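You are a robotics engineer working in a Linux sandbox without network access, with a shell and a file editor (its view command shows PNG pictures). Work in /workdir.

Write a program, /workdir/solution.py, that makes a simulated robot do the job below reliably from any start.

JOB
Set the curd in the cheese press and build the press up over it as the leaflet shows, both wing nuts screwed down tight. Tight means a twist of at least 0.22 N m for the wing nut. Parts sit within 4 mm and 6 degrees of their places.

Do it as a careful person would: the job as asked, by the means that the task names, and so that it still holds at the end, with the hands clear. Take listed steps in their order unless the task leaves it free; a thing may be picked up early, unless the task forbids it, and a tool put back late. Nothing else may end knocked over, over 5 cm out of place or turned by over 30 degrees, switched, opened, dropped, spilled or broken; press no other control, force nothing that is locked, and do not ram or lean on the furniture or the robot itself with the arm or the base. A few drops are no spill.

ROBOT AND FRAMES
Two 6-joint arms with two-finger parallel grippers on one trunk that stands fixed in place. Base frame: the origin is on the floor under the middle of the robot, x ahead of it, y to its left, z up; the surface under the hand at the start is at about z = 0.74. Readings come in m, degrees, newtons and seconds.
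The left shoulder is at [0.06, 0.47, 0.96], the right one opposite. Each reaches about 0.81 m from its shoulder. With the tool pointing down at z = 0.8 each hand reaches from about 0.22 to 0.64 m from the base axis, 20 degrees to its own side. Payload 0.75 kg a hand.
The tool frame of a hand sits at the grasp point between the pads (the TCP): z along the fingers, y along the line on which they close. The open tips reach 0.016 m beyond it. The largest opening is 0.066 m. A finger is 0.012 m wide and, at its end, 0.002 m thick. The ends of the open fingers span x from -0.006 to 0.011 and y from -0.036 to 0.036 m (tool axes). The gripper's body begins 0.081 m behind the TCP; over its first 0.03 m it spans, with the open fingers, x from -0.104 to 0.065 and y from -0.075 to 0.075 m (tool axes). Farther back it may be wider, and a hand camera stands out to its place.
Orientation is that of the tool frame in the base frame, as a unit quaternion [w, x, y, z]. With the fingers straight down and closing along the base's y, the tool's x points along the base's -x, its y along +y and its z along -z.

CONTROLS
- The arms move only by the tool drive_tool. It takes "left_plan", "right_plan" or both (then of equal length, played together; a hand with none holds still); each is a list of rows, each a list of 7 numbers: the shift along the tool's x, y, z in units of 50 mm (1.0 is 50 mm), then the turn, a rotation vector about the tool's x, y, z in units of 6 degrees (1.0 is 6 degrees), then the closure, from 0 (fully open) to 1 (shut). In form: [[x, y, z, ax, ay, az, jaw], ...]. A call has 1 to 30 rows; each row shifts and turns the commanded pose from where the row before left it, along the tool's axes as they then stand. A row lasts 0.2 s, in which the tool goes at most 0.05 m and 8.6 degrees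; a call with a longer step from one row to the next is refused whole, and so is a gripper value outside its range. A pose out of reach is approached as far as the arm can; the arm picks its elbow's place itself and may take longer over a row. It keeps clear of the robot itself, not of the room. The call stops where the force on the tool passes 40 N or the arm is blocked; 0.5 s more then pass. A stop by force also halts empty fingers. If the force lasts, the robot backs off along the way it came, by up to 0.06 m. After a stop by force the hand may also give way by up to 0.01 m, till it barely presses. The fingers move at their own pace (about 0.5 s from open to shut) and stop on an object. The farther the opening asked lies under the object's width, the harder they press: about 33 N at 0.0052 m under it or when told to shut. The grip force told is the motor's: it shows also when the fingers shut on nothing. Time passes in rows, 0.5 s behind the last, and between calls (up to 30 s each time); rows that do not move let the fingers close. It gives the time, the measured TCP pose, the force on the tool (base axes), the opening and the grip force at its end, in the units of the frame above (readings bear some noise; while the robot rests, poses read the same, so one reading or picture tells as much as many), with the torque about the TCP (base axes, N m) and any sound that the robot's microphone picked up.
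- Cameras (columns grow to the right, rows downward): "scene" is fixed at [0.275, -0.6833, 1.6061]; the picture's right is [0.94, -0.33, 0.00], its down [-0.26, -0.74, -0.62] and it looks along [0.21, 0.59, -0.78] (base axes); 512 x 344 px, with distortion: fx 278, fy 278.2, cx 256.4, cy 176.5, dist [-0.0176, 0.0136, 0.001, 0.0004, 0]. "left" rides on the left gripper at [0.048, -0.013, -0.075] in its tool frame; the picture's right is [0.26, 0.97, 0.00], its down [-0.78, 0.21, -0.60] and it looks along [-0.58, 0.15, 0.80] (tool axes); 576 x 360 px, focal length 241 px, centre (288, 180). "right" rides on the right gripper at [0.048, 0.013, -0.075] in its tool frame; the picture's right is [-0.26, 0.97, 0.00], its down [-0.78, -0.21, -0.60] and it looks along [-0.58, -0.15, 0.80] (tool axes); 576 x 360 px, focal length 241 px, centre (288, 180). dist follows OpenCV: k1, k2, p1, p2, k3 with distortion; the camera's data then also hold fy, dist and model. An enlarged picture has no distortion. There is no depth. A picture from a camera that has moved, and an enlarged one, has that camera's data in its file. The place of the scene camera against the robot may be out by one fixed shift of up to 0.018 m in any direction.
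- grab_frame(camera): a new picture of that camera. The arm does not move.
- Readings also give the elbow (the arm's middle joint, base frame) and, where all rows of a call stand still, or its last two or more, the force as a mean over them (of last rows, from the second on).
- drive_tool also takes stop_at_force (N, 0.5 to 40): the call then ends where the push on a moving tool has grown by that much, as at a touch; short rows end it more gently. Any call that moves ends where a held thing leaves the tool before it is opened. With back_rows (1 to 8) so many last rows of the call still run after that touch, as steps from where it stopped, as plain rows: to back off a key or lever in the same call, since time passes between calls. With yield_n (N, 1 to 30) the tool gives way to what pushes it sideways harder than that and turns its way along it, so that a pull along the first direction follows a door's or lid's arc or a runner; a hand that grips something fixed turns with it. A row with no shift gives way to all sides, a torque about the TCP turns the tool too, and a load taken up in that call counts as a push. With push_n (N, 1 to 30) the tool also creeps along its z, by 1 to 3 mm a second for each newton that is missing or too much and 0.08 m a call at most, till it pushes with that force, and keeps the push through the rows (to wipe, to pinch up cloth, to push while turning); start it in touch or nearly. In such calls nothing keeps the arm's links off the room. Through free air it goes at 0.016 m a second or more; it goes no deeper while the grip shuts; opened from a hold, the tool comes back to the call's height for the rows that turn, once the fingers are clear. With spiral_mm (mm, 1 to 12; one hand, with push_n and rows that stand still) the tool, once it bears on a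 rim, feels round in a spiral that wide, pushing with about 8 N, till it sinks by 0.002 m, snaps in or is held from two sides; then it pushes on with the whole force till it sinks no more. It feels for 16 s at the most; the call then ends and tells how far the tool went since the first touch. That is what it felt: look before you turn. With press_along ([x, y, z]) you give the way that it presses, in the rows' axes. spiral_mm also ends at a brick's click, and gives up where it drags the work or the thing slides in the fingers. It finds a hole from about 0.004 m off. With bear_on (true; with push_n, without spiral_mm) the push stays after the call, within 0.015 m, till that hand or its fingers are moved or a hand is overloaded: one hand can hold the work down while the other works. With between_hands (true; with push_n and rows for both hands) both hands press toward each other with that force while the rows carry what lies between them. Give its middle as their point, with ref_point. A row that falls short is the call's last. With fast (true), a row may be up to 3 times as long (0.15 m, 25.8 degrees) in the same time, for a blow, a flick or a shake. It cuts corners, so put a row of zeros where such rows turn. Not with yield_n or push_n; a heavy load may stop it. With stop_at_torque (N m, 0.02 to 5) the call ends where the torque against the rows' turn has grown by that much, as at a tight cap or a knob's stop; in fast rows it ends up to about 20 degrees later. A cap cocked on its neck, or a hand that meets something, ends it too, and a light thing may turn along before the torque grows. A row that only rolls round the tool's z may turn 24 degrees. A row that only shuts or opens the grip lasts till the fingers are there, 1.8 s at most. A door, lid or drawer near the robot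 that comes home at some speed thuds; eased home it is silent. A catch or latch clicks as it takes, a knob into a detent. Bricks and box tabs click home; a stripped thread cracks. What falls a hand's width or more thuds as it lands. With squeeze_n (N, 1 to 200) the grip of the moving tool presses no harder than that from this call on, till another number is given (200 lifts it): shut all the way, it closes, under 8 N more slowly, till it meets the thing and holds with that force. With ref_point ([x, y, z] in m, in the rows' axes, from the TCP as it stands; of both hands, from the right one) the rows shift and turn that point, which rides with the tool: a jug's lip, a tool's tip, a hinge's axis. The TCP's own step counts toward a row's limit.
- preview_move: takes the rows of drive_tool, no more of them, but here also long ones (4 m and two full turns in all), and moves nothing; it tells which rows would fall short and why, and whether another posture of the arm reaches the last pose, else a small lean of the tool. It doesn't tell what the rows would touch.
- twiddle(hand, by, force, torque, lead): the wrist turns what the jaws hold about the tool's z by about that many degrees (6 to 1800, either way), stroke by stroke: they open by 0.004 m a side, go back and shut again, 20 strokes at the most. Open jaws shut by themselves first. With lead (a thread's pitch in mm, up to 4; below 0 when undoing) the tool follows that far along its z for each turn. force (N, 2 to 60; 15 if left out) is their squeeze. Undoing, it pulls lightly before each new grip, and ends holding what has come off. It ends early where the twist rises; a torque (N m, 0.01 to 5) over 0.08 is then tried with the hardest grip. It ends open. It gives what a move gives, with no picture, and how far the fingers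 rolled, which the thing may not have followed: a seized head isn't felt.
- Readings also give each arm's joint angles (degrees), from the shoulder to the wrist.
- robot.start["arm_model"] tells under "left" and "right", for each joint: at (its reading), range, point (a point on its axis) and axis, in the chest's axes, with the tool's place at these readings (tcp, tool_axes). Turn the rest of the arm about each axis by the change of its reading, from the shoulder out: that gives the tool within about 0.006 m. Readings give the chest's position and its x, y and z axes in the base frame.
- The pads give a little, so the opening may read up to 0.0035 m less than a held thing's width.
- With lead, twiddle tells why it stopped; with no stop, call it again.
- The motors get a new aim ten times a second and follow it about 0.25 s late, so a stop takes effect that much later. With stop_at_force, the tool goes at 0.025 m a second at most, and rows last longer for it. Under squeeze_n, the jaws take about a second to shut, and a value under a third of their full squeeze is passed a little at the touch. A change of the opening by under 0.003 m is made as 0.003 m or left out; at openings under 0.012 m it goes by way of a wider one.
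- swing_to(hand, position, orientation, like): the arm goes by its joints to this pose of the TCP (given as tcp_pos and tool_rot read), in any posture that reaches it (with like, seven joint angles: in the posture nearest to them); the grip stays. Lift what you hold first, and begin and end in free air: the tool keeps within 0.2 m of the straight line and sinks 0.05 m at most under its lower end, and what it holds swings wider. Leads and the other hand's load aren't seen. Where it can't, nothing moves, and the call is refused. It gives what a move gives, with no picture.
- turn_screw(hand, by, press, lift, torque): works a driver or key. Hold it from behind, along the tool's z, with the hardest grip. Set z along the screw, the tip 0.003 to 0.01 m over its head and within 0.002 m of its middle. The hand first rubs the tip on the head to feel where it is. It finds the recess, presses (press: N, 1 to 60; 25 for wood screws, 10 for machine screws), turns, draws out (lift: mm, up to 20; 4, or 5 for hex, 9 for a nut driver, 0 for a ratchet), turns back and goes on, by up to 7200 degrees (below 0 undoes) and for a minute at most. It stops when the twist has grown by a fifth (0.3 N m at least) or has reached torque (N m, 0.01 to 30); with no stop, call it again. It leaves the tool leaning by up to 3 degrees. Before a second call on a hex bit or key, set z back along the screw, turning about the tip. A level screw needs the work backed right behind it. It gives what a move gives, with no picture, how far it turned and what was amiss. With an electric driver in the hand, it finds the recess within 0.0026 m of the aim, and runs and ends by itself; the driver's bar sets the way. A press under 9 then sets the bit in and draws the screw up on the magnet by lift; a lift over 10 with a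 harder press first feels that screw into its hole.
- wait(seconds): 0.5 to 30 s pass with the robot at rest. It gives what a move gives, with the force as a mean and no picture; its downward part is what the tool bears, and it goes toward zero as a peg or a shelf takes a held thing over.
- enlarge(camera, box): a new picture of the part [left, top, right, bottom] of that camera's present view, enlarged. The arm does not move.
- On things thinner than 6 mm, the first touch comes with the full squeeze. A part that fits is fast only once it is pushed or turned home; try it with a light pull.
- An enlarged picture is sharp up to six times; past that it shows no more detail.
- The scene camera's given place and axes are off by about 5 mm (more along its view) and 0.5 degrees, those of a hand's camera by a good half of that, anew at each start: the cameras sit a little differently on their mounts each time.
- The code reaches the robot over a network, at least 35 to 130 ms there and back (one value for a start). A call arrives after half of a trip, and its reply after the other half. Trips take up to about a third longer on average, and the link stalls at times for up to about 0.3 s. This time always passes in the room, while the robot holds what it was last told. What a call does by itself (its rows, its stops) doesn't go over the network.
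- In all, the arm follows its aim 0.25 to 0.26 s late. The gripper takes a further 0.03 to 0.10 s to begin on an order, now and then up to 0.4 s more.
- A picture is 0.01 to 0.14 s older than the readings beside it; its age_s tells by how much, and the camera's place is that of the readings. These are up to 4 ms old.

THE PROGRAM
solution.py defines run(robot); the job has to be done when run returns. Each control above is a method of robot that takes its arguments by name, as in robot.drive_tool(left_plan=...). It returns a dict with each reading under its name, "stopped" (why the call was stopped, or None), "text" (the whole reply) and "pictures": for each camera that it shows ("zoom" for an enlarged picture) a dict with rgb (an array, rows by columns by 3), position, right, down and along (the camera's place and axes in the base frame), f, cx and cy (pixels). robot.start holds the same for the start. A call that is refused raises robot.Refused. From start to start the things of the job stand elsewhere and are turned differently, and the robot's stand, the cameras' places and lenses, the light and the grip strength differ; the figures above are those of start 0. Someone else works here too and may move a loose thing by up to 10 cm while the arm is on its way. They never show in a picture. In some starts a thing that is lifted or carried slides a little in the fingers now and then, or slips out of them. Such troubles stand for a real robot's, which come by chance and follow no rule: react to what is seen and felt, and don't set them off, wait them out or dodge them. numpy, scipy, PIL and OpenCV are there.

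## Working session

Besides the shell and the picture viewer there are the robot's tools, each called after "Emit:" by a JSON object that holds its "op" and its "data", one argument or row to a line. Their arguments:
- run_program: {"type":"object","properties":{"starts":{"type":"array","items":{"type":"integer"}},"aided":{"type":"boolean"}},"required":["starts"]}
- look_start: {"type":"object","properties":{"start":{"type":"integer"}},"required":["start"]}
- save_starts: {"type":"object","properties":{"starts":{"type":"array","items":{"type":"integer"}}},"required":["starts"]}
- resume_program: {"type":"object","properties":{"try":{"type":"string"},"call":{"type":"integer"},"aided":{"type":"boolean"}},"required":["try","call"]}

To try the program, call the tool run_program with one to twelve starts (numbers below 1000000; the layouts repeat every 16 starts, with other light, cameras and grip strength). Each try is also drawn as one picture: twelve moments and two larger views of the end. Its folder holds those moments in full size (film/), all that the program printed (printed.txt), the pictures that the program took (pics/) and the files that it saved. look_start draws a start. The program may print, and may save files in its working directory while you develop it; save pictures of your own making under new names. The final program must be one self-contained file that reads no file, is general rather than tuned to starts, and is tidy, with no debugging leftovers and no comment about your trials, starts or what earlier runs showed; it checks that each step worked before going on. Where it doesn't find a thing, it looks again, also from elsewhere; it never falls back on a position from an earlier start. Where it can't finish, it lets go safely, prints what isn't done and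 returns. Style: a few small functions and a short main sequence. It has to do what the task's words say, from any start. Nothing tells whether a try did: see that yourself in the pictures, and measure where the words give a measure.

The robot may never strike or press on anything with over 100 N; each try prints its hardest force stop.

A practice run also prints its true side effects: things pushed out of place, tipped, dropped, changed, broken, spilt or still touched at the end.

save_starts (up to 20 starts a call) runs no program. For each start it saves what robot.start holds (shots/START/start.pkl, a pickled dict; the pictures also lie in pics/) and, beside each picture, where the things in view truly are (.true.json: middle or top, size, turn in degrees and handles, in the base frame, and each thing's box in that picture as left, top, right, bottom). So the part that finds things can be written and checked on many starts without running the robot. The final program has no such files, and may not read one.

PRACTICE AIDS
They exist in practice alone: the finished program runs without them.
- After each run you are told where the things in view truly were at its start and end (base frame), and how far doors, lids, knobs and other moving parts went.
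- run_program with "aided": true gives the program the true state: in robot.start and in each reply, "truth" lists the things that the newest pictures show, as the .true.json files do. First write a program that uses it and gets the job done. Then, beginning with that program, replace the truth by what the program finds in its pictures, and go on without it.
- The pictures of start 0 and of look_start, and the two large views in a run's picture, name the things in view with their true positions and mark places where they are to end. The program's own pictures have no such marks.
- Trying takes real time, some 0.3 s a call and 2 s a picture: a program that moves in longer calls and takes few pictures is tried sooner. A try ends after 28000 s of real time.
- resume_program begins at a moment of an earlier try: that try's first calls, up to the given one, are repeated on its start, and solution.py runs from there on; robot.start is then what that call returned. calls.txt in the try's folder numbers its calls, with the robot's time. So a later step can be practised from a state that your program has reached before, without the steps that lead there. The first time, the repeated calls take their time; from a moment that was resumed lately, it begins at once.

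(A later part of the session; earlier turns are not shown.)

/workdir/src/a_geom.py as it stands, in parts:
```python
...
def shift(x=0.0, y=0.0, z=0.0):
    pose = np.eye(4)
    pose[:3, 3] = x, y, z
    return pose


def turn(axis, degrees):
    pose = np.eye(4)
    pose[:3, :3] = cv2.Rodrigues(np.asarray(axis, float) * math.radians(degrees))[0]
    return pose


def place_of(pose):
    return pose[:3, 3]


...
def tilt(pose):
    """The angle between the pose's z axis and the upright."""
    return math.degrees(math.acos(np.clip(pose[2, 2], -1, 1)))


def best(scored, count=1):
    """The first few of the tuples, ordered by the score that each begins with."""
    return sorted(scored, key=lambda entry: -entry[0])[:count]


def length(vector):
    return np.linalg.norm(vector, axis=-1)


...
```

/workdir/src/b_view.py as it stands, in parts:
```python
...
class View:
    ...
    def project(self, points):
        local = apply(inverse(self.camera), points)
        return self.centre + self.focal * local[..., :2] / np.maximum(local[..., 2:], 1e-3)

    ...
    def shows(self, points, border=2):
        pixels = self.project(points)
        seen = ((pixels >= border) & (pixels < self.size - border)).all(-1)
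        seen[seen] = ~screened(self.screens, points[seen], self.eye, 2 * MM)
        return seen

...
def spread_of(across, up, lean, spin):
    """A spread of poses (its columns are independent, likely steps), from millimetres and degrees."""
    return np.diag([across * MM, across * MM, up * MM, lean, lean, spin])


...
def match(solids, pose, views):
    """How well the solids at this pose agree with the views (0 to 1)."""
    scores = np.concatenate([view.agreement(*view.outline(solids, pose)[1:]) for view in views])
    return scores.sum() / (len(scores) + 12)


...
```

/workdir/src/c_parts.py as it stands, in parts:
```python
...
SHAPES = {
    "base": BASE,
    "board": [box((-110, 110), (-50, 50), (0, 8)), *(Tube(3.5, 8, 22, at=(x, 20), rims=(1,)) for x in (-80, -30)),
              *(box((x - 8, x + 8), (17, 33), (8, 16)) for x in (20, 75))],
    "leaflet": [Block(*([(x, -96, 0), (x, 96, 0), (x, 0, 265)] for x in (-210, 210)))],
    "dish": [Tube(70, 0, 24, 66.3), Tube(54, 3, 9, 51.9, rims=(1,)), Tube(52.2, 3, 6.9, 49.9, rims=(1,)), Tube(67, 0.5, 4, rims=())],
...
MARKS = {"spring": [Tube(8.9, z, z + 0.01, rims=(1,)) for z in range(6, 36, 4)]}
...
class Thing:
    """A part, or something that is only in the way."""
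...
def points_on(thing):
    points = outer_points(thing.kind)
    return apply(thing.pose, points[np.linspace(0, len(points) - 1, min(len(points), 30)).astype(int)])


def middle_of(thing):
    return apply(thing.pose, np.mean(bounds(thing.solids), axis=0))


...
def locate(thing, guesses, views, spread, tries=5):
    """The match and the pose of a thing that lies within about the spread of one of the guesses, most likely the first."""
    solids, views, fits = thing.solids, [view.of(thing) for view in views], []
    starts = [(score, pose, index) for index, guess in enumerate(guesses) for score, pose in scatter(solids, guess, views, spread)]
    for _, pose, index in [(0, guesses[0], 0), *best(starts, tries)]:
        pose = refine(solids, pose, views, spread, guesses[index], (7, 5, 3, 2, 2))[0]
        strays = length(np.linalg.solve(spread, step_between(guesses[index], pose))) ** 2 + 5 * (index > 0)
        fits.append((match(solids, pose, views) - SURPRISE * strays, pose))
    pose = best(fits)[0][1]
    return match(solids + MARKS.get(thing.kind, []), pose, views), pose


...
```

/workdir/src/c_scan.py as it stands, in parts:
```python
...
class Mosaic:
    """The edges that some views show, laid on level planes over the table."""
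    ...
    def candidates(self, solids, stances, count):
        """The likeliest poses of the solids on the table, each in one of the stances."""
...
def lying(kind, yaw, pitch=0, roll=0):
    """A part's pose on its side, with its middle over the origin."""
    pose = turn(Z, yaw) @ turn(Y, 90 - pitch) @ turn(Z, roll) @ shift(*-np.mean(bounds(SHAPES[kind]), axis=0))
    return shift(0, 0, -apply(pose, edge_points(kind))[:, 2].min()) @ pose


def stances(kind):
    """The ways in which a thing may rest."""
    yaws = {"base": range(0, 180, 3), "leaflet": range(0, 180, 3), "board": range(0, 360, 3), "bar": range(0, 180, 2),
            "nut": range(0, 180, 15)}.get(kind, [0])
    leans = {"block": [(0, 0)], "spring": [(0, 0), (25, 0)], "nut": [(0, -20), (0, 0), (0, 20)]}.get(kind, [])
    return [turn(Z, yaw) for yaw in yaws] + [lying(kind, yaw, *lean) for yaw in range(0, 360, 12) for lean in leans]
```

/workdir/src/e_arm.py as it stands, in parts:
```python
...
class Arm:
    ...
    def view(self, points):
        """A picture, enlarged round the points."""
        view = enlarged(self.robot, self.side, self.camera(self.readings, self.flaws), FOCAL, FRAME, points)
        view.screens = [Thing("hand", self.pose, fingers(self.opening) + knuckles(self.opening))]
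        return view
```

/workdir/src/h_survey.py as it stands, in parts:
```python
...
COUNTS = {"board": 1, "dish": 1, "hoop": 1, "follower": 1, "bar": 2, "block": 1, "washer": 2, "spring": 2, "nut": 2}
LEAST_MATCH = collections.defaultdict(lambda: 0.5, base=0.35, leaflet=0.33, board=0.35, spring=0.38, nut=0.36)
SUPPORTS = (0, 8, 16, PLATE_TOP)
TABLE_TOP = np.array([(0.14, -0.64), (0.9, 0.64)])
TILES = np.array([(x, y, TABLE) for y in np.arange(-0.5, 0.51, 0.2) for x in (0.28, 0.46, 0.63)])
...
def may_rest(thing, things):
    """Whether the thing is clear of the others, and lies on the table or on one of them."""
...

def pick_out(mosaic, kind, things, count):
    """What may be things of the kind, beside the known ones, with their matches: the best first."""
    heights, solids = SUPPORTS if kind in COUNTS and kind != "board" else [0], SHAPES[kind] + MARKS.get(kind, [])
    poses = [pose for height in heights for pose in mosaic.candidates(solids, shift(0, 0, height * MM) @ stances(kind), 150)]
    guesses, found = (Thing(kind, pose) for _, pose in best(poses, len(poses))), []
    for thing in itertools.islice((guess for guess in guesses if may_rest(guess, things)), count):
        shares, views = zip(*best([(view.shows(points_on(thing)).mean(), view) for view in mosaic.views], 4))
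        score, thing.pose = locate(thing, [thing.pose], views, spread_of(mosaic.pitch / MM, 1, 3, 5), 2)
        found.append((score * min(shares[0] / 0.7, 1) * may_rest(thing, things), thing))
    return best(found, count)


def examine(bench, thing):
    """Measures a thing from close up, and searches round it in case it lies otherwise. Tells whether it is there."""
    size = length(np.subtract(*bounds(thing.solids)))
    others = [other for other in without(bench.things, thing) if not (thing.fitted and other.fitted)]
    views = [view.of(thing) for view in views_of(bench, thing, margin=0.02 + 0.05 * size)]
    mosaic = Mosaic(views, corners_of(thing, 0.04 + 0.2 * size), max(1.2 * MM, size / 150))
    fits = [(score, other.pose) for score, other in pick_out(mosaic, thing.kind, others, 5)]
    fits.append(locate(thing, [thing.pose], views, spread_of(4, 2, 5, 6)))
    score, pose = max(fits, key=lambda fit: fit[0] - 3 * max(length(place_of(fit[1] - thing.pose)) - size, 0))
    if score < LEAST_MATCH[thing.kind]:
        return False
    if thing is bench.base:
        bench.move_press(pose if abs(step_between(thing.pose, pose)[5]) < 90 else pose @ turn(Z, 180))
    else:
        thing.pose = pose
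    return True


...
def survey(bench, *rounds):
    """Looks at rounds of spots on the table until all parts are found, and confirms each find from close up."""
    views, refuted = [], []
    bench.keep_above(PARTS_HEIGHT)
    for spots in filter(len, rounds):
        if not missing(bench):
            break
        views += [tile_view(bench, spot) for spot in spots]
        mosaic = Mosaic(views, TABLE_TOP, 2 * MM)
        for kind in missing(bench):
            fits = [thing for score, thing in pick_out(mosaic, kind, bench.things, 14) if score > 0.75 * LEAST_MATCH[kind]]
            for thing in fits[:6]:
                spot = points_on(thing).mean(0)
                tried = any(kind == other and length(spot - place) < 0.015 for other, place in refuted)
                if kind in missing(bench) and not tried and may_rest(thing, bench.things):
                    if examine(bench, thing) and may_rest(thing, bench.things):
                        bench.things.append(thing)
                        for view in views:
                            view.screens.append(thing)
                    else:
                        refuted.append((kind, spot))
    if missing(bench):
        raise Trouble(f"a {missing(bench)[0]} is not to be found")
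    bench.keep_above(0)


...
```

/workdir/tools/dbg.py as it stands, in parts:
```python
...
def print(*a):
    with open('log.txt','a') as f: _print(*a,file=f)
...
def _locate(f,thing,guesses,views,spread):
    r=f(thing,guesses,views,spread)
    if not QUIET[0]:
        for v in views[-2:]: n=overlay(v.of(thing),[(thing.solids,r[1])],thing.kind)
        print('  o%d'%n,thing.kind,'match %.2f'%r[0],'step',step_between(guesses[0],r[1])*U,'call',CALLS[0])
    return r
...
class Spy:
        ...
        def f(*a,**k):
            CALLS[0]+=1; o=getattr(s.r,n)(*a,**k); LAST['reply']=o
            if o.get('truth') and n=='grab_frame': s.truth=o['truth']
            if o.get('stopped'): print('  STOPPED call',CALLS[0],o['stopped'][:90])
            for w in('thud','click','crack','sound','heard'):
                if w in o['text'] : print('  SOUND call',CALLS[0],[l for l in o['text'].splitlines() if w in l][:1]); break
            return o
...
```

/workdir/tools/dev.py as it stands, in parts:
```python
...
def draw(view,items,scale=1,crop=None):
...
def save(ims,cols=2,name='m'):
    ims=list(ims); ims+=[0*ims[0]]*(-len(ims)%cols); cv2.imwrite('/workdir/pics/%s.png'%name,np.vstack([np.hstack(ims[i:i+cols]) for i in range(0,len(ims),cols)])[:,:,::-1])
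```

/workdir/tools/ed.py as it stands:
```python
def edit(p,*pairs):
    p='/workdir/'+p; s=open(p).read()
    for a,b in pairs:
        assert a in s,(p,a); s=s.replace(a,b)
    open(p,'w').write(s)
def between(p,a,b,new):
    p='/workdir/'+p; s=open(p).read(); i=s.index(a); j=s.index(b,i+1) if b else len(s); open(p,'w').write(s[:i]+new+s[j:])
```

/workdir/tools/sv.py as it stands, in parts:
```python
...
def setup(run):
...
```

```bash
cd /workdir && cat tools/dbg.py tools/dev.py tools/build.py tools/fake.py tools/lay.py tools/aid.py tools/t7.py tools/lg.sh tools/sv.py tools/h6.py tools/h7.py tools/h8.py
```

```text
# development only: logs by wrapping
import pickle,time,os,traceback
np.set_printoptions(precision=2,suppress=True,linewidth=200)
N=[0]; U=np.array([1e3,1e3,1e3,1,1,1]); CALLS=[0]; LAST={}; G=globals()
_print=print
def print(*a):
    with open('log.txt','a') as f: _print(*a,file=f)
def overlay(view,items,name):
    im=np.clip(view.colours,0,255).astype(np.uint8).copy()
    for k,(solids,pose) in enumerate(items):
        for u in view.outline(solids,pose,5)[1]:
            x,y=int(round(u[0])),int(round(u[1]))
            if 0<=y<im.shape[0] and 0<=x<im.shape[1]: im[y:y+2,x:x+2]=[(0,255,0),(255,0,255),(0,255,255)][k%3]
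    N[0]+=1; cv2.imwrite('o%04d_%s.jpg'%(N[0],name),im[:,:,::-1],[1,88]); return N[0]
def wrap(f):
    inner=G[f.__name__[1:]]; G[f.__name__[1:]]=lambda *a,**k:f(inner,*a,**k)
QUIET=[0]
@wrap
def _locate(f,thing,guesses,views,spread):
    r=f(thing,guesses,views,spread)
    if not QUIET[0]:
        for v in views[-2:]: n=overlay(v.of(thing),[(thing.solids,r[1])],thing.kind)
        print('  o%d'%n,thing.kind,'match %.2f'%r[0],'step',step_between(guesses[0],r[1])*U,'call',CALLS[0])
    return r
@wrap
def _pick_out(f,mosaic,kind,things,count):
    QUIET[0]+=1; r=f(mosaic,kind,things,count); QUIET[0]-=1
    print('  o0 picked',kind,['%.2f(%.0f,%.0f,%.0f)'%(s,*(place_of(t.pose)-TABLE*Z)*1e3) for s,t in r[:5]]); return r
@wrap
def _examine(f,bench,thing):
    p=thing.pose; r=f(bench,thing); print('  examined',thing.kind,r,where(thing),'moved',(place_of(thing.pose-p)*1e3).round(),'call',CALLS[0]); return r
def where(t): return '%s tilt %.0f yaw %.0f'%(((place_of(t.pose)-TABLE*Z)*1e3).round(),tilt(t.pose),heading(t.pose))
@wrap
def _plan_step(f,bench,step):
    t,arm,g,stop=r=f(bench,step); print('PLAN',step.kind,where(t),arm.side,'lean',round(180-tilt(g.pose)),(place_of(g.pose)*1e3).round(),'final' if stop is None else 'via %s'%place_of(stop),'call',CALLS[0]); return r
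@wrap
def _look_at_load(f,bench,arm,slip,swings=(0,)):
    s=f(bench,arm,slip,swings)
    if slip==.5: t=arm.load[0]; print('  sink %.1f'%foot_height(t),(step_between(LAST['mouth'],t.pose)*U)[[0,1,3,4,5]],'F',arm.force,'m %.2f'%s,'o%d'%N[0],'call',CALLS[0])
    return s
@wrap
def _find_mouth(f,bench,arm,step):
    m=LAST['mouth']=f(bench,arm,step); print('  mouth',place_of(m-at_height(bench,step,step.entry))*1e3,'q',arm.angles.round()); checkpoint(bench,'mouth',step=STEPS.index(step),mouth=m); return m
@wrap
def _check_seat(f,bench,thing,step):
    try: f(bench,thing,step)
    finally: report(bench.robot)
@wrap
def _sight_on_press(f,bench,thing,guesses):
    f(bench,thing,guesses); print('  sighted',thing.kind,'foot %.1f'%foot_height(thing),(apply(inverse(bench.base.pose),place_of(thing.pose))*1e3).round(1),'tilt %.1f'%tilt(thing.pose),'o%d'%N[0])
@wrap
def _persist(f,bench,action,*a):
    if action is G['fit_part']: checkpoint(bench,'step',step=STEPS.index(a[0]))
    if action is G['screw_down']: checkpoint(bench,'step',step=12)
    return f(bench,action,*a)
@wrap
def _stroke(f,arm,nut,lean):
    h=heading(nut.pose); z=foot_height(nut); r=f(arm,nut,lean); print('  stroke',arm.side,lean,'from z %.1f yaw %.0f'%(z,h),r,'F',arm.force,'call',CALLS[0]); return r
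@wrap
def _twist_home(f,arm):
    q=arm.angles[5]; r=f(arm); print('  twist',r,arm.torque,'went %.1f'%(arm.angles[5]-q)); return r
@wrap
def _measure_arm(f,bench,arm):
    f(bench,arm); print('calibrated',arm.side,len(arm.sightings),where(bench.base),arm.flaws[:6],'call',CALLS[0])
@wrap
def _find_tall_things(f,bench):
    f(bench); print('tall',[(t.kind,where(t)) for t in bench.things],'call',CALLS[0])
@wrap
def _survey(f,bench,*r):
    try: f(bench,*r)
    finally: compare(bench)
def compare(bench):
    T=bench.robot.truth
    if not T: return print('SURVEY',[(t.kind,where(t)) for t in bench.things if not t.fitted])
    b=[u for u in T if 'base' in u['name']]; d=(np.array(b[0]['centre'])-place_of(bench.base.pose))*[1,1,0] if b else 0; out=[]
    for t in bench.things:
        c=apply(t.pose,np.mean(bounds(t.solids),0))+d; e=[length((c-u['centre'])[:2])*1e3 for u in T if u['name'].split()[-1]==t.kind]
        if not t.fitted: out.append('%s %s'%(t.kind,'%.0f'%min(e) if e else '?'))
    print('SURVEY errors',', '.join(out),'call',CALLS[0],'t %.0f'%(time.time()-T0))
T0=time.time()
_init=Trouble.__init__
def _new(s,*a): _init(s,*a); print('TROUBLE',*a,'call',CALLS[0],'in',[f.name for f in traceback.extract_stack()[:-1] if f.name[0] not in '_<'][-4:])
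Trouble.__init__=_new
class Spy:
    def __init__(s,r): s.r=r; s.start=r.start; s.Refused=r.Refused; s.truth=r.start.get('truth')
    def __getattr__(s,n):
        def f(*a,**k):
            CALLS[0]+=1; o=getattr(s.r,n)(*a,**k); LAST['reply']=o
            if o.get('truth') and n=='grab_frame': s.truth=o['truth']
            if o.get('stopped'): print('  STOPPED call',CALLS[0],o['stopped'][:90])
            for w in('thud','click','crack','sound','heard'):
                if w in o['text'] : print('  SOUND call',CALLS[0],[l for l in o['text'].splitlines() if w in l][:1]); break
            return o
        return f
def report(robot,base_name='press base'):
    if not robot.truth: return
    robot.grab_frame(camera='scene'); T=robot.truth; b=[t for t in T if t['name']==base_name]
    if not b: return
    b=b[0]; B=shift(*b['centre'][:2],TABLE)@turn(Z,b['yaw'])
    on=sorted([t for t in T if t is not b and (abs(apply(inverse(B),t['centre'])[:2])<[.13,.085]).all()],key=lambda t:t['foot_top_z'][0])
    print('  TRUTH',b['centre'][:2],b['yaw'],*['%s%s/%s'%(t['name'].split()[-1],(apply(inverse(B),[*t['centre'][:2],t['foot_top_z'][0]])*1e3).round().astype(int).tolist(),t['tilt']) for t in on[-3:]],'t %.0f'%(time.time()-T0))
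def checkpoint(bench,tag,**extra):
    arms=[{k:v for k,v in a.__dict__.items() if k not in('robot','reply','load')}|dict(load=a.load and (bench.things.index(a.load[0]),a.load[1])) for a in bench.arms]
    pickle.dump(dict(call=CALLS[0],arms=arms,things=[{k:v for k,v in t.__dict__.items() if k!='solids'} for t in bench.things],extra=extra),open('ck%04d_%s%s.pkl'%(CALLS[0],tag,extra.get('step','')),'wb'))
def restore(bench,c):
    CALLS[0]=c['call']
    for d in c['things']: t=Thing(d['kind'],d['pose']); t.__dict__.update(d); bench.things.append(t)
    bench.base=bench.all('base')[0]
    for a,d in zip(bench.arms,c['arms']): a.__dict__.update(d); a.load=d['load'] and (bench.things[d['load'][0]],d['load'][1])
    return c['extra']
@wrap
def _take_stock(f,bench):
    if not CHECKPOINT: return f(bench)
    import base64; k=restore(bench,pickle.loads(base64.b64decode(CHECKPOINT)))['step']; LAST['skip']=STEPS[:k]
@wrap
def _fit_part(f,bench,step):
    if step not in LAST.get('skip',()): f(bench,step)
@wrap
def _run(f,robot):
    robot=Spy(robot)
    try: f(robot)
    except Exception: print(traceback.format_exc()); raise
    report(robot); print('END',CALLS,'t %.0f'%(time.time()-T0))
import sys,pickle,json,glob,time
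sys.path.insert(0,'/workdir/tools')
from mont import mont
import os
def load(*names):
    g=sys._getframe(1).f_globals
    for f in sorted(glob.glob('/workdir/src/*.py')):
        if not names or os.path.basename(f)[0] in names: exec(compile(open(f).read(),f,'exec'),g)
    g['np'].set_printoptions(precision=4,suppress=True,linewidth=200)
import numpy as np, cv2
def campose(pic):
    T=np.eye(4); M=np.array([pic['right'],pic['down'],pic['along']]).T; U,_,V=np.linalg.svd(M); T[:3,:3]=U@V; T[:3,3]=pic['position']; return T
def draw(view,items,scale=1,crop=None):
    im=np.clip(view.colours,0,255).astype(np.uint8).copy()
    if scale!=1: im=cv2.resize(im,None,fx=scale,fy=scale,interpolation=cv2.INTER_CUBIC)
    for k,(solids,pose) in enumerate(items):
        _,px,_=view.outline(solids,pose,4/scale)
        for u in (px+0.5)*scale-0.5:
            x,y=int(round(u[0])),int(round(u[1]))
            if 0<=y<im.shape[0] and 0<=x<im.shape[1]: im[y:y+2,x:x+2]=[(0,255,0),(0,255,255),(255,0,255),(255,255,0)][k%4]
    return im
import functools
@functools.cache
def picmap(run):
    calls=[int(l.split()[0]) for l in open(f'/workdir/runs/{run}/calls.txt') if 'enlarge' in l]
    files=sorted(glob.glob(f'/workdir/runs/{run}/pics/*_zoom.png'),key=lambda f:int(os.path.basename(f).split('_')[0])); return dict(zip(calls[::-1],files[::-1]))
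def picture(run,call):
    f=picmap(run)[call]; p=json.load(open(f[:-3]+'json')); p['rgb']=cv2.imread(f)[:,:,::-1]; return p
def bench_of(G,path):
    c=pickle.load(open(path,'rb'))
    class R: start=pickle.load(open('/workdir/shots/0/start.pkl','rb'))
    b=G['Bench'](R)
    for d in c['things']: t=G['Thing'](d['kind'],d['pose']); t.__dict__.update(d); b.things.append(t)
    b.base=b.all('base')[0]
    for a,d in zip(b.arms,c['arms']): a.__dict__.update(d); a.load=d['load'] and (b.things[d['load'][0]],d['load'][1])
    return b,c
U=np.array([1e3,1e3,1e3,1,1,1])
def view_at(G,bench,run,call,side=None,opening=None):
    """Rebuilds the calibrated view of a call; moves the arm there."""
    st=pickle.load(open('/workdir/shots/%d/start.pkl'%(int(run.split('start')[1])%16),'rb')); p=picture(run,call); opts=[]
    for arm in bench.arms:
        if side and arm.side!=side: continue
        T=np.eye(4); T[:3,3]=st[arm.side+'_tcp_pos']; T[:3,:3]=G['Rotation'].from_quat(np.roll(st[arm.side+'_tool_rot'],-1)).as_matrix()
        tool=campose(p)@np.linalg.inv(np.linalg.inv(T)@campose(st['pictures'][arm.side])); q=G['angles_for'](G['SHOULDERS'][arm.side],tool)
        opts.append((min(G['strain'](q),50)+abs(q[0])/100,arm,q))
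    _,arm,q=min(opts,key=lambda o:o[0]); arm.readings=q
    if opening is not None: arm.opening=opening
    if arm.load: arm.load[0].pose=arm.pose@arm.load[1]
    v=G['View'](p,arm.camera(q,arm.flaws)); v.screens=[G['Thing']('hand',arm.pose,G['fingers'](arm.opening)+G['knuckles'](arm.opening)),G['STAND'],*bench.things]
    return v,arm
def save(ims,cols=2,name='m'):
    ims=list(ims); ims+=[0*ims[0]]*(-len(ims)%cols); cv2.imwrite('/workdir/pics/%s.png'%name,np.vstack([np.hstack(ims[i:i+cols]) for i in range(0,len(ims),cols)])[:,:,::-1])
import glob,sys,base64
args=[a for a in sys.argv[1:] if not a.endswith('.pkl')]; cks=[a for a in sys.argv[1:] if a.endswith('.pkl')]
src=''.join(open(f).read() for f in sorted(glob.glob('/workdir/src/*.py')))
for f in args: src+='\n\n'+open(f).read()
if args: src+='\nCHECKPOINT=%r\n'%(base64.b64encode(open(cks[0],'rb').read()) if cks else None)
open('/workdir/solution.py','w').write(src); compile(src,'solution.py','exec'); print(len(src.splitlines()),'lines')
# kinematic stand-in: no physics, no pictures
from dev import *
from lay import truth
class Fake:
    Refused=RuntimeError
    def __init__(s,n,G):
        s.G=G; s.start=pickle.load(open(f'/workdir/shots/{n%16}/start.pkl','rb')); s.r=dict(s.start); s.r['stopped']=None; s.r['text']=''; s.calls=0; s.rows=0; s.width=None; s.T={}
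        for k in('left','right'):
            T=G['shift'](*s.r[k+'_tcp_pos']); T[:3,:3]=G['Rotation'].from_quat(np.roll(s.r[k+'_tool_rot'],-1)).as_matrix(); s.T[k]=T
    def drive_tool(s,left_plan=None,right_plan=None,**k):
        G=s.G; s.calls+=1
        for side,plan in(('left',left_plan),('right',right_plan)):
            if not plan: continue
            assert len(plan)<=30
            for r in plan:
                r=np.array(r,float); s.rows+=1
                assert np.linalg.norm(r[:3])<=1 and (np.linalg.norm(r[3:6])*6<=8.6 or (abs(r[5])<=4 and np.abs(r[3:5]).max()<1e-9)),r
                s.T[side]=s.T[side]@G['shift'](*r[:3]*.05)@G['turn'](r[3:6]*6,1)
            s.r[side+'_tcp_pos']=s.T[side][:3,3]; s.r[side+'_tool_rot']=np.roll(G['Rotation'].from_matrix(s.T[side][:3,:3]).as_quat(),1)
            s.r[side+'_opening']=max(.066*(1-r[6]),s.width or 0)
        return dict(s.r)
from dev import *
load('a')
def truth(n):
    T={}
    for c in('scene','left','right'):
        for t in json.load(open(f'/workdir/shots/{n}/pics/000_{c}.true.json'))['things']: T[(t['name'],tuple(t['centre']))]=t
    return list(T.values())
if __name__=='__main__':
  ims=[]
  for n in range(16):
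    im=np.full((300,480,3),255,np.uint8); P=lambda p:(int(240-p[1]*400),int(360-p[0]*400))
    for y in(.47,-.47): cv2.circle(im,P((.06,y)),int(.55*400),(180,220,180),1)
    for t in truth(n):
        T=shift(*t['centre'])@turn(Z,t['yaw']); a,b=np.array(t['size'][:2])/2; k=t['name'].split()[-1]
        col={'base':(150,0,0),'nut':(0,0,255),'spring':(255,0,255),'washer':(200,150,0),'board':(120,120,120),'leaflet':(0,160,0)}.get(k,(0,0,0))
        if k in('dish','hoop','follower','block','spring','washer'): cv2.circle(im,P(t['centre']),int(a*400),col,1)
        else: cv2.polylines(im,[np.array([P(apply(T,[x*a,y*b,0])) for x,y in((-1,-1),(1,-1),(1,1),(-1,1))])],True,col,1)
        if k=='base':
            for x in(-.096,.096): cv2.circle(im,P(apply(T,[x,0,0])),2,col,-1)
        if t['tilt'] not in(0,90) or (k=='nut' and t['centre'][2]>.75): print(n,t['name'],t['centre'],t['tilt'],t['foot_top_z'])
    cv2.line(im,P((.2,.6)),P((.2,-.6)),(0,0,0)); cv2.putText(im,str(n),(5,30),0,.8,(0,0,0),2); ims.append(im)
  mont(ims,'/workdir/pics/m.png',4,label=False)
KINDS={'base':'base','dish':'dish','hoop':'hoop','follower':'follower','block':'block','bar':'bar','spring':'spring','washer':'washer','nut':'nut','board':'board','leaflet':'leaflet'}
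def true_things(truth,nutsign=1):
    out=[]; seen=set()
    for t in truth:
        k=t['name'].split()[-1]; key=(k,tuple(t['centre']))
        if k not in KINDS or key in seen: continue
        seen.add(key); lo,hi=bounds(SHAPES[k])
        if k=='nut': T=shift(*t['centre'])@turn(Z,t['yaw']-90+(0 if nutsign>0 else 180))@turn(Y,t['tilt'])@shift(0,0,-.0103)
        elif t['tilt']>5: T=shift(*t['centre'])@turn(Z,t['yaw'])@turn(Y,t['tilt'])@shift(0,0,-hi[2]/2)
        else: T=shift(*t['centre'][:2],t['foot_top_z'][0])@turn(Z,t['yaw'])
        out.append(Thing(k,T))
    if not any(t.kind=='leaflet' for t in out): out.append(Thing('leaflet',shift(.78,-.3,TABLE)@turn(Z,-90)))
    return out
from fake import *
load(); exec(open('aid.py').read())
U=np.array([1e3,1e3,1e3,1,1,1]); CALLS=[0]; ERROR=lambda a:np.eye(4); checkpoint=lambda *a,**k:None
class V:
    def __init__(s): s.screens=[]; s.camera=np.eye(4)
examine=lambda *a:1
Arm.view=lambda s,p=None:V(); locate=lambda solids,guess,*a,**k:(1,guess)
_p=print; _take=take
def take(bench,arm,t,grip):
    global line
    line+='%s%d '%(arm.side[0].upper(),round(180-tilt(grip.pose))); og=arm.grip
    def gr(o,**k): robot.width=grip.width-.001 if o==0 else None; og(o,**k)
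    arm.grip=gr; _take(bench,arm,t,grip); del arm.grip
for n in map(int,sys.argv[1:]):
    robot=Fake(n,globals()); bench=Bench(robot); t0=time.time(); line=f'{n}: '; print=lambda *a,**k:None
    play=lambda a:np.zeros(6)
    for arm in bench.arms:
        arm.drive([angles_for(arm.shoulder,shift(0,0,max(0,1.06-arm.pose[2,3]))@arm.pose)],.03); park(bench,arm)
    bench.things=true_things(truth(n)); bench.base=base=[t for t in bench.things if t.kind=='base'][0]
    for step in STEPS:
        c=[t for t in bench.things if t.kind==step.kind and not t.fitted]
        if not c: continue
        line+=step.kind+':'; robot.width=None
        try: fit_part(bench,step)
        except Trouble as e:
            line+='X(%s) '%str(e)[-12:]; c[0].fitted=True; c[0].pose=at_height(bench,step,step.foot)
            for arm in bench.arms: arm.load=None; arm.__dict__.pop('grip',None)
    _p(line,robot.calls,robot.rows,round(time.time()-t0),flush=True)
#!/bin/bash
# lg.sh RUN [FROM] [HIDE]: log from the first line that matches, without overlays
f=/workdir/runs/$1/log.txt
awk "/${2:-.}/{f=1} f" $f | grep -v -E "${3:-^  o[0-9]+ }" | sed -e 's/drive_tool stopped//' -e 's/  */ /g' | cut -c1-230
from dev import *
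load()
import re
def setup(run):
    log=open(f'runs/{run}/log.txt').read(); n=int(run.split('start')[1])%16
    c0=int(re.findall(r'calibrated right.*call (\d+)',log)[0]); c1=int(re.findall(r'examined board.*call (\d+)',log)[0])
    b,c=bench_of(globals(),sorted(glob.glob(f'runs/{run}/ck*step0*'))[0]); b.things=[t for t in b.things if t.kind not in('spring',)]
    views=[view_at(globals(),b,run,k,None,.066)[0] for k in sorted(k for k in picmap(run) if c0<k<=c1)[2:20]]
    T={}
    for f in glob.glob(f'shots/{n}/pics/*.true.json'):
        d=json.load(open(f)); d=d if isinstance(d,list) else d.get('things',d)
        for t in d: T[tuple(t['centre'])]=t['name'].split()[-1]
    bt=[np.array(k) for k,v in T.items() if v=='base'][0]; d=(bt-place_of(b.base.pose))*[1,1,0]
    return b,views,[(v,np.array(k)-d) for k,v in T.items()]
# survey benchmark on saved tiles
from dev import *
load()
import re
for run in sys.argv[1].split(','):
    log=open(f'runs/{run}/log.txt').read(); n=int(run.split('start')[1])%16
    c0=int(re.findall(r'calibrated right.*call (\d+)',log)[0]); c1=int(re.findall(r'examined board.*call (\d+)',log)[0])
    b,c=bench_of(globals(),sorted(glob.glob(f'runs/{run}/ck*step0*'))[0]); allthings=b.things; b.things=[t for t in allthings if t.kind in('base','leaflet')]
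    calls=sorted(k for k in picmap(run) if c0<k<=c1)[2:20]
    views=[view_at(globals(),b,run,k,None,.066)[0] for k in calls]
    T={}
    for f in glob.glob(f'shots/{n}/pics/*.true.json'):
        d=json.load(open(f)); d=d if isinstance(d,list) else d.get('things',d)
        for t in d: T[tuple(t['centre'])]=t['name'].split()[-1]
    bt=[np.array(k) for k,v in T.items() if v=='base'][0]; d=(bt-place_of(b.base.pose))*[1,1,0]
    t0=time.time(); m=Mosaic(views,TABLE_TOP,2*MM); print(run,'mosaic %.0fs'%(time.time()-t0))
    for kind in COUNTS:
        t0=time.time()
        if kind in sys.argv[2].split(','):
            r=pick_out(m,kind,b.things,14)
            err=lambda t:min([length((middle_of(t)+d-k)[:2])*1e3 for k,v in T.items() if v==kind]+[999])
            print(' ',kind,' '.join('%.2f%s'%(s,'*%.0f'%tilt(t.pose) if err(t)<9 else '') for s,t in r),'%.0fs'%(time.time()-t0),flush=True)
        for t in allthings:
            if t.kind==kind and kind not in('spring',):
                b.things.append(t)
                for v in views: v.screens.append(t)
from sv import *
ims=[]
S={'028_start1':[(539,-59),(521,-22)],'028_start5':None,'028_start6':None}
for run in S:
    b,views,T=setup(run); sp=[p for k,p in T if k=='spring']; print(run,np.round(sp,3))
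    m=Mosaic(views,TABLE_TOP,2*MM); r=pick_out(m,'spring',b.things,14); print([('%.2f'%s,(middle_of(t)*1e3).round().tolist(),round(tilt(t.pose))) for s,t in r[:5]])
    if S[run]: sp=[np.array([x*1e-3,y*1e-3,.76]) for x,y in S[run]]
    for p in sp:
        t=Thing('spring',shift(*p[:2],TABLE)); vs=[v for _,v in best([(v.shows(points_on(t)).mean(),v) for v in views],4)]
        s,P=locate(t,[t.pose],vs,spread_of(2,1,3,5)); print('   true %.2f'%s,'plain %.2f'%match(t.solids,P,vs),[round(v.shows(points_on(t)).mean(),2) for v in vs],'scan rank',[k for k,(sc,q) in enumerate(m.candidates(SHAPES['spring']+MARKS['spring'],stances('spring'),300)) if length(middle_of(Thing('spring',q))-p)<.012][:2],[k for k,(sc,q) in enumerate(m.candidates(SHAPES['spring'],stances('spring'),300)) if length(middle_of(Thing('spring',q))-p)<.012][:2],[k for k,(sc,q) in enumerate(m.candidates(SHAPES['spring'],stances('spring')[:1],300)) if length(middle_of(Thing('spring',q))-p)<.012][:2])
        for v in vs:
            u=v.project(p); ims.append(cv2.resize(cv2.getRectSubPix(np.clip(v.colours,0,255).astype(np.uint8),(70,70),tuple(map(float,u))),None,fx=3,fy=3,interpolation=cv2.INTER_CUBIC))
save(ims,8)
from sv import *
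ims=[]; RIB=MARKS['spring']; MARKS.clear()
for run in sys.argv[1].split(','):
    b,_,T=setup(run); log=open(f'runs/{run}/log.txt').read()
    end=int(re.findall(r'PLAN dish.*call (\d+)',log)[0]); sp=[p for k,p in T if k=='spring']+[np.array([.549,.091,.76])]*(run[-1]=='6')
    for ok,pos,call in re.findall(r'examined spring (\w+) \[(.*?)\].*call (\d+)',log):
        call=int(call)
        if call>end: break
        p=np.array(pos.split(),float)*1e-3+TABLE*Z; cs=sorted(k for k in picmap(run) if k<=call)[-2:]
        vs=[view_at(globals(),b,run,k,None,.066)[0] for k in cs]
        m=Mosaic(vs,corners_of(Thing('spring',shift(*p)),.06),1.2*MM); s,t=pick_out(m,'spring',b.things,6)[0]
        true=min(length((middle_of(t)-q)[:2]) for q in sp)<.01
        print(run,call,ok,'TRUE' if true else '    ','plain %.2f'%s,'ribs only %.2f'%match(RIB,t.pose,vs),'both %.2f'%match(RIB+t.solids,t.pose,vs),'tilt %.0f'%tilt(t.pose),flush=True)
```

```bash
cd /workdir && cat tools/ed.py && cat > /tmp/e1.py <<'EOF'
import sys; sys.path.insert(0,'/workdir/tools')
from ed import *
edit('src/c_parts.py',
('''    pose = best(fits)[0][1]
    return match(solids + MARKS.get(thing.kind, []), pose, views), pose
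''','''    pose = best(fits)[0][1]
    return math.sqrt(math.prod(max(match(edges, pose, views), 0) for edges in (solids, MARKS.get(thing.kind, solids)))), pose
'''))
edit('src/c_scan.py',
('''    """The ways in which a thing may rest."""''','''    """The ways in which a thing may rest: those upright, then any on its side."""'''),
('''    return [turn(Z, yaw) for yaw in yaws] + [lying(kind, yaw, *lean) for yaw in range(0, 360, 12) for lean in leans]''',
'''    return filter(None, ([turn(Z, yaw) for yaw in yaws], [lying(kind, yaw, *lean) for yaw in range(0, 360, 12) for lean in leans]))'''))
between('src/h_survey.py','def pick_out(','def examine(','''def pick_out(mosaic, kind, things, count):
    """What may be things of the kind, beside the known ones, with their matches: the best first."""
    heights, solids, found = SUPPORTS if kind in COUNTS and kind != "board" else [0], SHAPES[kind] + MARKS.get(kind, []), []
    for family in stances(kind):
        poses = [pose for height in heights for pose in mosaic.candidates(solids, shift(0, 0, height * MM) @ family, 150)]
        guesses = (Thing(kind, pose) for _, pose in best(poses, len(poses)))
        for thing in itertools.islice((guess for guess in guesses if may_rest(guess, things)), count):
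            shares, views = zip(*best([(view.shows(points_on(thing)).mean(), view) for view in mosaic.views], 4))
            score, thing.pose = locate(thing, [thing.pose], views, spread_of(mosaic.pitch / MM, 1, 3, 5), 2)
            found.append((score * min(shares[0] / 0.7, 1) * may_rest(thing, things), thing))
    return best(found, count)


''')
edit('src/h_survey.py',('spring=0.38','spring=0.3'),
("Mosaic(views, TABLE_TOP, 2 * MM)","Mosaic(views, TABLE_TOP, 2 * MM)"),
("(0.9, 0.64)])","(0.78, 0.64)])"))
edit('tools/dbg.py',('def _locate(f,thing,guesses,views,spread):\n    r=f(thing,guesses,views,spread)','def _locate(f,thing,guesses,views,spread,*a):\n    r=f(thing,guesses,views,spread,*a)'))
EOF
python3 /tmp/e1.py && sed -n 1,200p src/h_survey.py | sed -n 20,40p && OMP_NUM_THREADS=1 timeout 550 python3 tools/h6.py 028_start1,028_start5,028_start6,028_start3 spring
```

```text
def edit(p,*pairs):
    p='/workdir/'+p; s=open(p).read()
    for a,b in pairs:
        assert a in s,(p,a); s=s.replace(a,b)
    open(p,'w').write(s)
def between(p,a,b,new):
    p='/workdir/'+p; s=open(p).read(); i=s.index(a); j=s.index(b,i+1) if b else len(s); open(p,'w').write(s[:i]+new+s[j:])
    apart = all(length(middle_of(thing) - middle_of(other)) > 12 * MM for other in things)
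    return borne and apart and gaps(points, 0, things) > -3.5 * MM


def pick_out(mosaic, kind, things, count):
    """What may be things of the kind, beside the known ones, with their matches: the best first."""
    heights, solids, found = SUPPORTS if kind in COUNTS and kind != "board" else [0], SHAPES[kind] + MARKS.get(kind, []), []
    for family in stances(kind):
        poses = [pose for height in heights for pose in mosaic.candidates(solids, shift(0, 0, height * MM) @ family, 150)]
        guesses = (Thing(kind, pose) for _, pose in best(poses, len(poses)))
        for thing in itertools.islice((guess for guess in guesses if may_rest(guess, things)), count):
            shares, views = zip(*best([(view.shows(points_on(thing)).mean(), view) for view in mosaic.views], 4))
            score, thing.pose = locate(thing, [thing.pose], views, spread_of(mosaic.pitch / MM, 1, 3, 5), 2)
            found.append((score * min(shares[0] / 0.7, 1) * may_rest(thing, things), thing))
    return best(found, count)


def examine(bench, thing):
    """Measures a thing from close up, and searches round it in case it lies otherwise. Tells whether it is there."""
    size = length(np.subtract(*bounds(thing.solids)))
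    others = [other for other in without(bench.things, thing) if not (thing.fitted and other.fitted)]
028_start1 mosaic 1s
  spring 0.30*2 0.27*3 0.25 0.24 0.24 0.23 0.21 0.21 0.20 0.19 0.18 0.18 0.18 0.17 11s
028_start5 mosaic 1s
  spring 0.33*2 0.32 0.31 0.29 0.27*1 0.25 0.24 0.24 0.22 0.22 0.22 0.22 0.21 0.20 10s
028_start6 mosaic 1s
  spring 0.40 0.36 0.29 0.29 0.29 0.27 0.27 0.25 0.22 0.22 0.21 0.19 0.19 0.19 11sTraceback (most recent call last):
  File "/workdir/tools/h6.py", line 7, in <module>
    c0=int(re.findall(r'calibrated right.*call (\d+)',log)[0]); c1=int(re.findall(r'examined board.*call (\d+)',log)[0])
                                                                       ~~~~~~~~~~~~~~~~~~~~~~~~~~~~~~~~~~~~~~~~~~~~~^^^
IndexError: list index out of range
```

```bash
cd /workdir && cat > tools/h9.py <<'EOF'
from sv import *
ims=[]
for run in sys.argv[1].split(','):
    b,views,T=setup(run); sp=[p for k,p in T if k=='spring']; print(run,np.round(sp,3))
    m=Mosaic(views,TABLE_TOP,2*MM); r=pick_out(m,'spring',b.things,14); print([('%.2f'%s,(middle_of(t)*1e3).round().tolist(),round(tilt(t.pose))) for s,t in r[:8]])
    for s,t in r[:8]:
        v=best([(v.shows(points_on(t)).mean()-length(v.eye-middle_of(t)),v) for v in views])[0][1]
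        u=v.project(middle_of(t)); ims.append(cv2.resize(cv2.getRectSubPix(draw(v,[]),(70,70),tuple(map(float,u))),None,fx=2.5,fy=2.5,interpolation=cv2.INTER_CUBIC))
save(ims,8)
EOF
OMP_NUM_THREADS=1 PYTHONPATH=tools python3 tools/h9.py 028_start1,028_start5,028_start6
```

```text
Traceback (most recent call last):
  File "/workdir/tools/h9.py", line 1, in <module>
    from sv import *
  File "/workdir/tools/sv.py", line 1, in <module>
    from dev import *
  File "/workdir/tools/dev.py", line 10, in <module>
    import numpy as np, cv2
ModuleNotFoundError: No module named 'cv2'
```

View /workdir/pics/m.png

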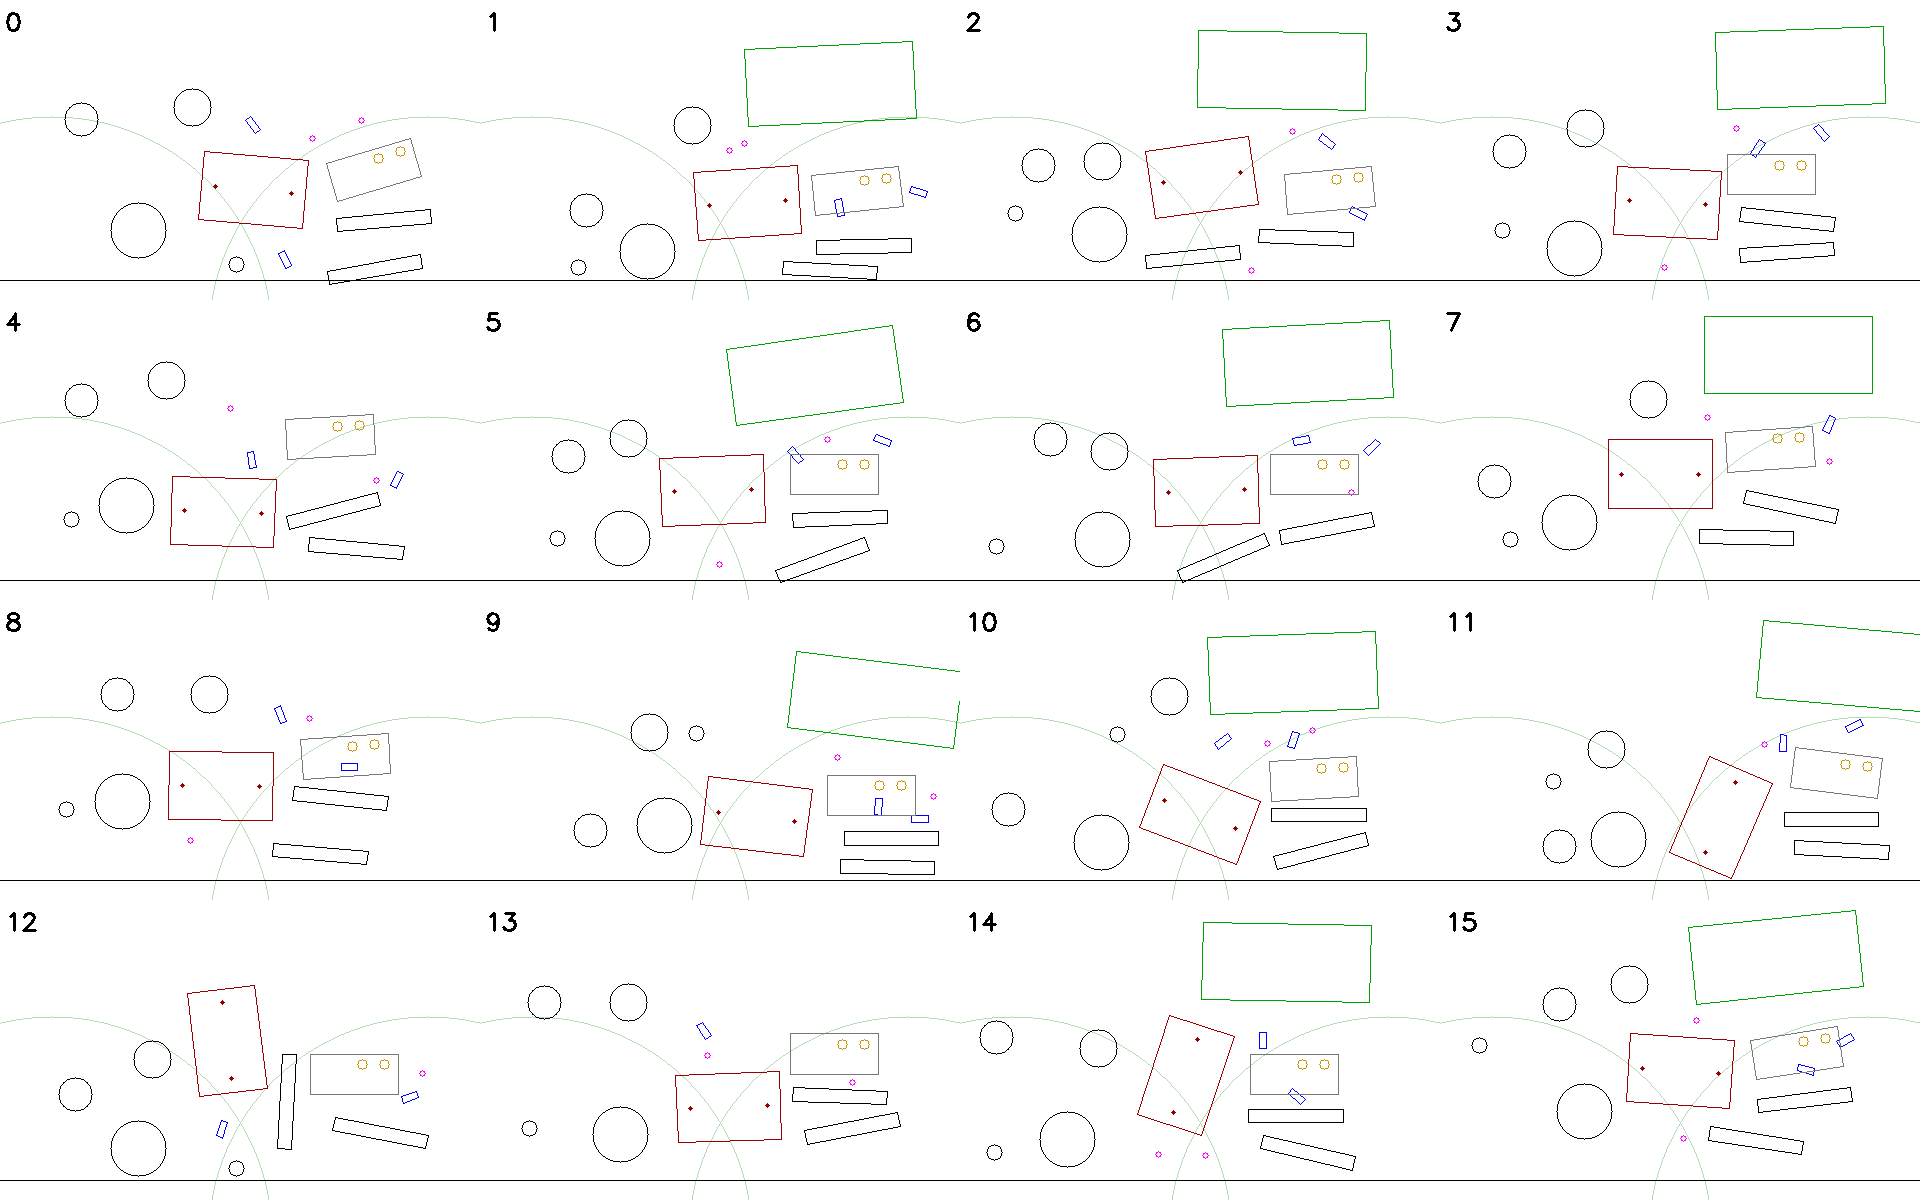

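```bash
cd /workdir && OMP_NUM_THREADS=1 python3 tools/h9.py 028_start1,028_start5,028_start6
```

```text
028_start1 [[ 0.538 -0.059  0.76 ]
 [ 0.521 -0.022  0.76 ]]
[('0.30', [539.0, -59.0, 760.0], 2), ('0.27', [522.0, -23.0, 760.0], 3), ('0.25', [227.0, -167.0, 772.0], 64), ('0.24', [400.0, -168.0, 785.0], 2), ('0.23', [375.0, -296.0, 775.0], 4), ('0.21', [232.0, -167.0, 776.0], 2), ('0.19', [430.0, -262.0, 768.0], 0), ('0.19', [221.0, -167.0, 776.0], 1)]
028_start5 [[ 0.241  0.005  0.76 ]
 [ 0.552 -0.265  0.76 ]]
[('0.33', [555.0, -265.0, 760.0], 2), ('0.30', [554.0, -411.0, 768.0], 4), ('0.29', [491.0, -352.0, 776.0], 1), ('0.27', [243.0, 13.0, 760.0], 1), ('0.26', [552.0, -409.0, 776.0], 1), ('0.25', [552.0, -404.0, 781.0], 64), ('0.25', [498.0, -360.0, 771.0], 66), ('0.22', [492.0, -306.0, 772.0], 64)]
028_start6 [[ 0.418 -0.377  0.768]]
[('0.40', [549.0, 91.0, 760.0], 3), ('0.33', [546.0, -269.0, 760.0], 2), ('0.30', [567.0, 88.0, 757.0], 63), ('0.29', [545.0, -255.0, 764.0], 64), ('0.27', [478.0, -255.0, 776.0], 2), ('0.25', [481.0, -255.0, 768.0], 2), ('0.22', [541.0, -439.0, 760.0], 1), ('0.22', [529.0, -414.0, 764.0], 65)]
```

View /workdir/pics/m.png

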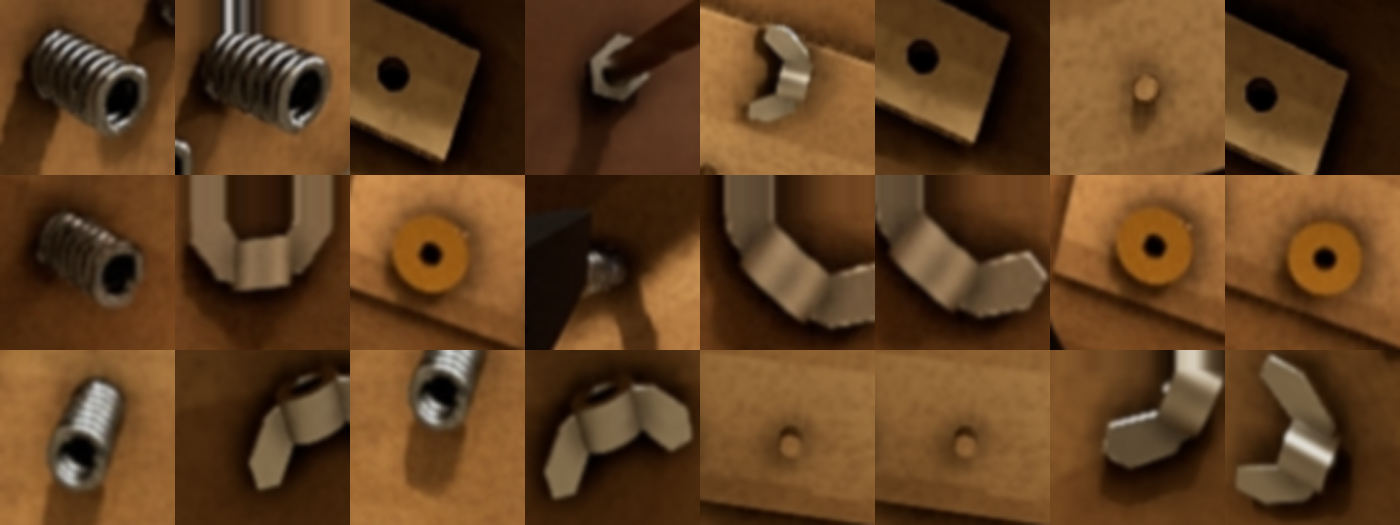

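```bash
cd /workdir && cat > tools/h10.py <<'EOF'
from sv import *
ims=[]
b,views,T=setup('028_start6'); p=[p for k,p in T if k=='spring'][0]
print([(t.kind,(place_of(t.pose)*1e3).round().tolist()) for t in b.things])
t=Thing('spring',shift(*p[:2],TABLE+.008))
vs=[v for _,v in best([(v.shows(p[None]).mean()+v.shows(points_on(t)).mean()-length(v.eye-p),v) for v in views],8)]
for v in vs:
    u=v.project(p); print(v.shows(points_on(t)).mean()); ims.append(cv2.resize(cv2.getRectSubPix(draw(v,[]),(120,120),tuple(map(float,u))),None,fx=2.5,fy=2.5,interpolation=cv2.INTER_CUBIC))
print(locate(t,[t.pose],vs[:4],spread_of(2,1,3,5)))
save(ims,4)
EOF
OMP_NUM_THREADS=1 python3 tools/h10.py
```

```text
[('base', [421.0, -14.0, 740.0]), ('leaflet', [737.0, -256.0, 740.0]), ('board', [467.0, -282.0, 739.0]), ('dish', [298.0, 244.0, 739.0]), ('hoop', [518.0, 229.0, 741.0]), ('follower', [547.0, 376.0, 741.0]), ('bar', [332.0, -317.0, 741.0]), ('bar', [254.0, -59.0, 739.0]), ('block', [278.0, 509.0, 739.0]), ('washer', [492.0, -359.0, 755.0]), ('washer', [492.0, -303.0, 755.0]), ('nut', [540.0, -255.0, 748.0]), ('nut', [541.0, -420.0, 749.0])]
1.0
1.0
0.7
0.0
0.0
0.0
0.0
0.0
(0.4290892222389017, array([[ 1.    , -0.    ,  0.001 ,  0.4208],
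       [ 0.    ,  1.    , -0.0066, -0.3772],
       [-0.001 ,  0.0066,  1.    ,  0.7485],
       [ 0.    ,  0.    ,  0.    ,  1.    ]]))
```

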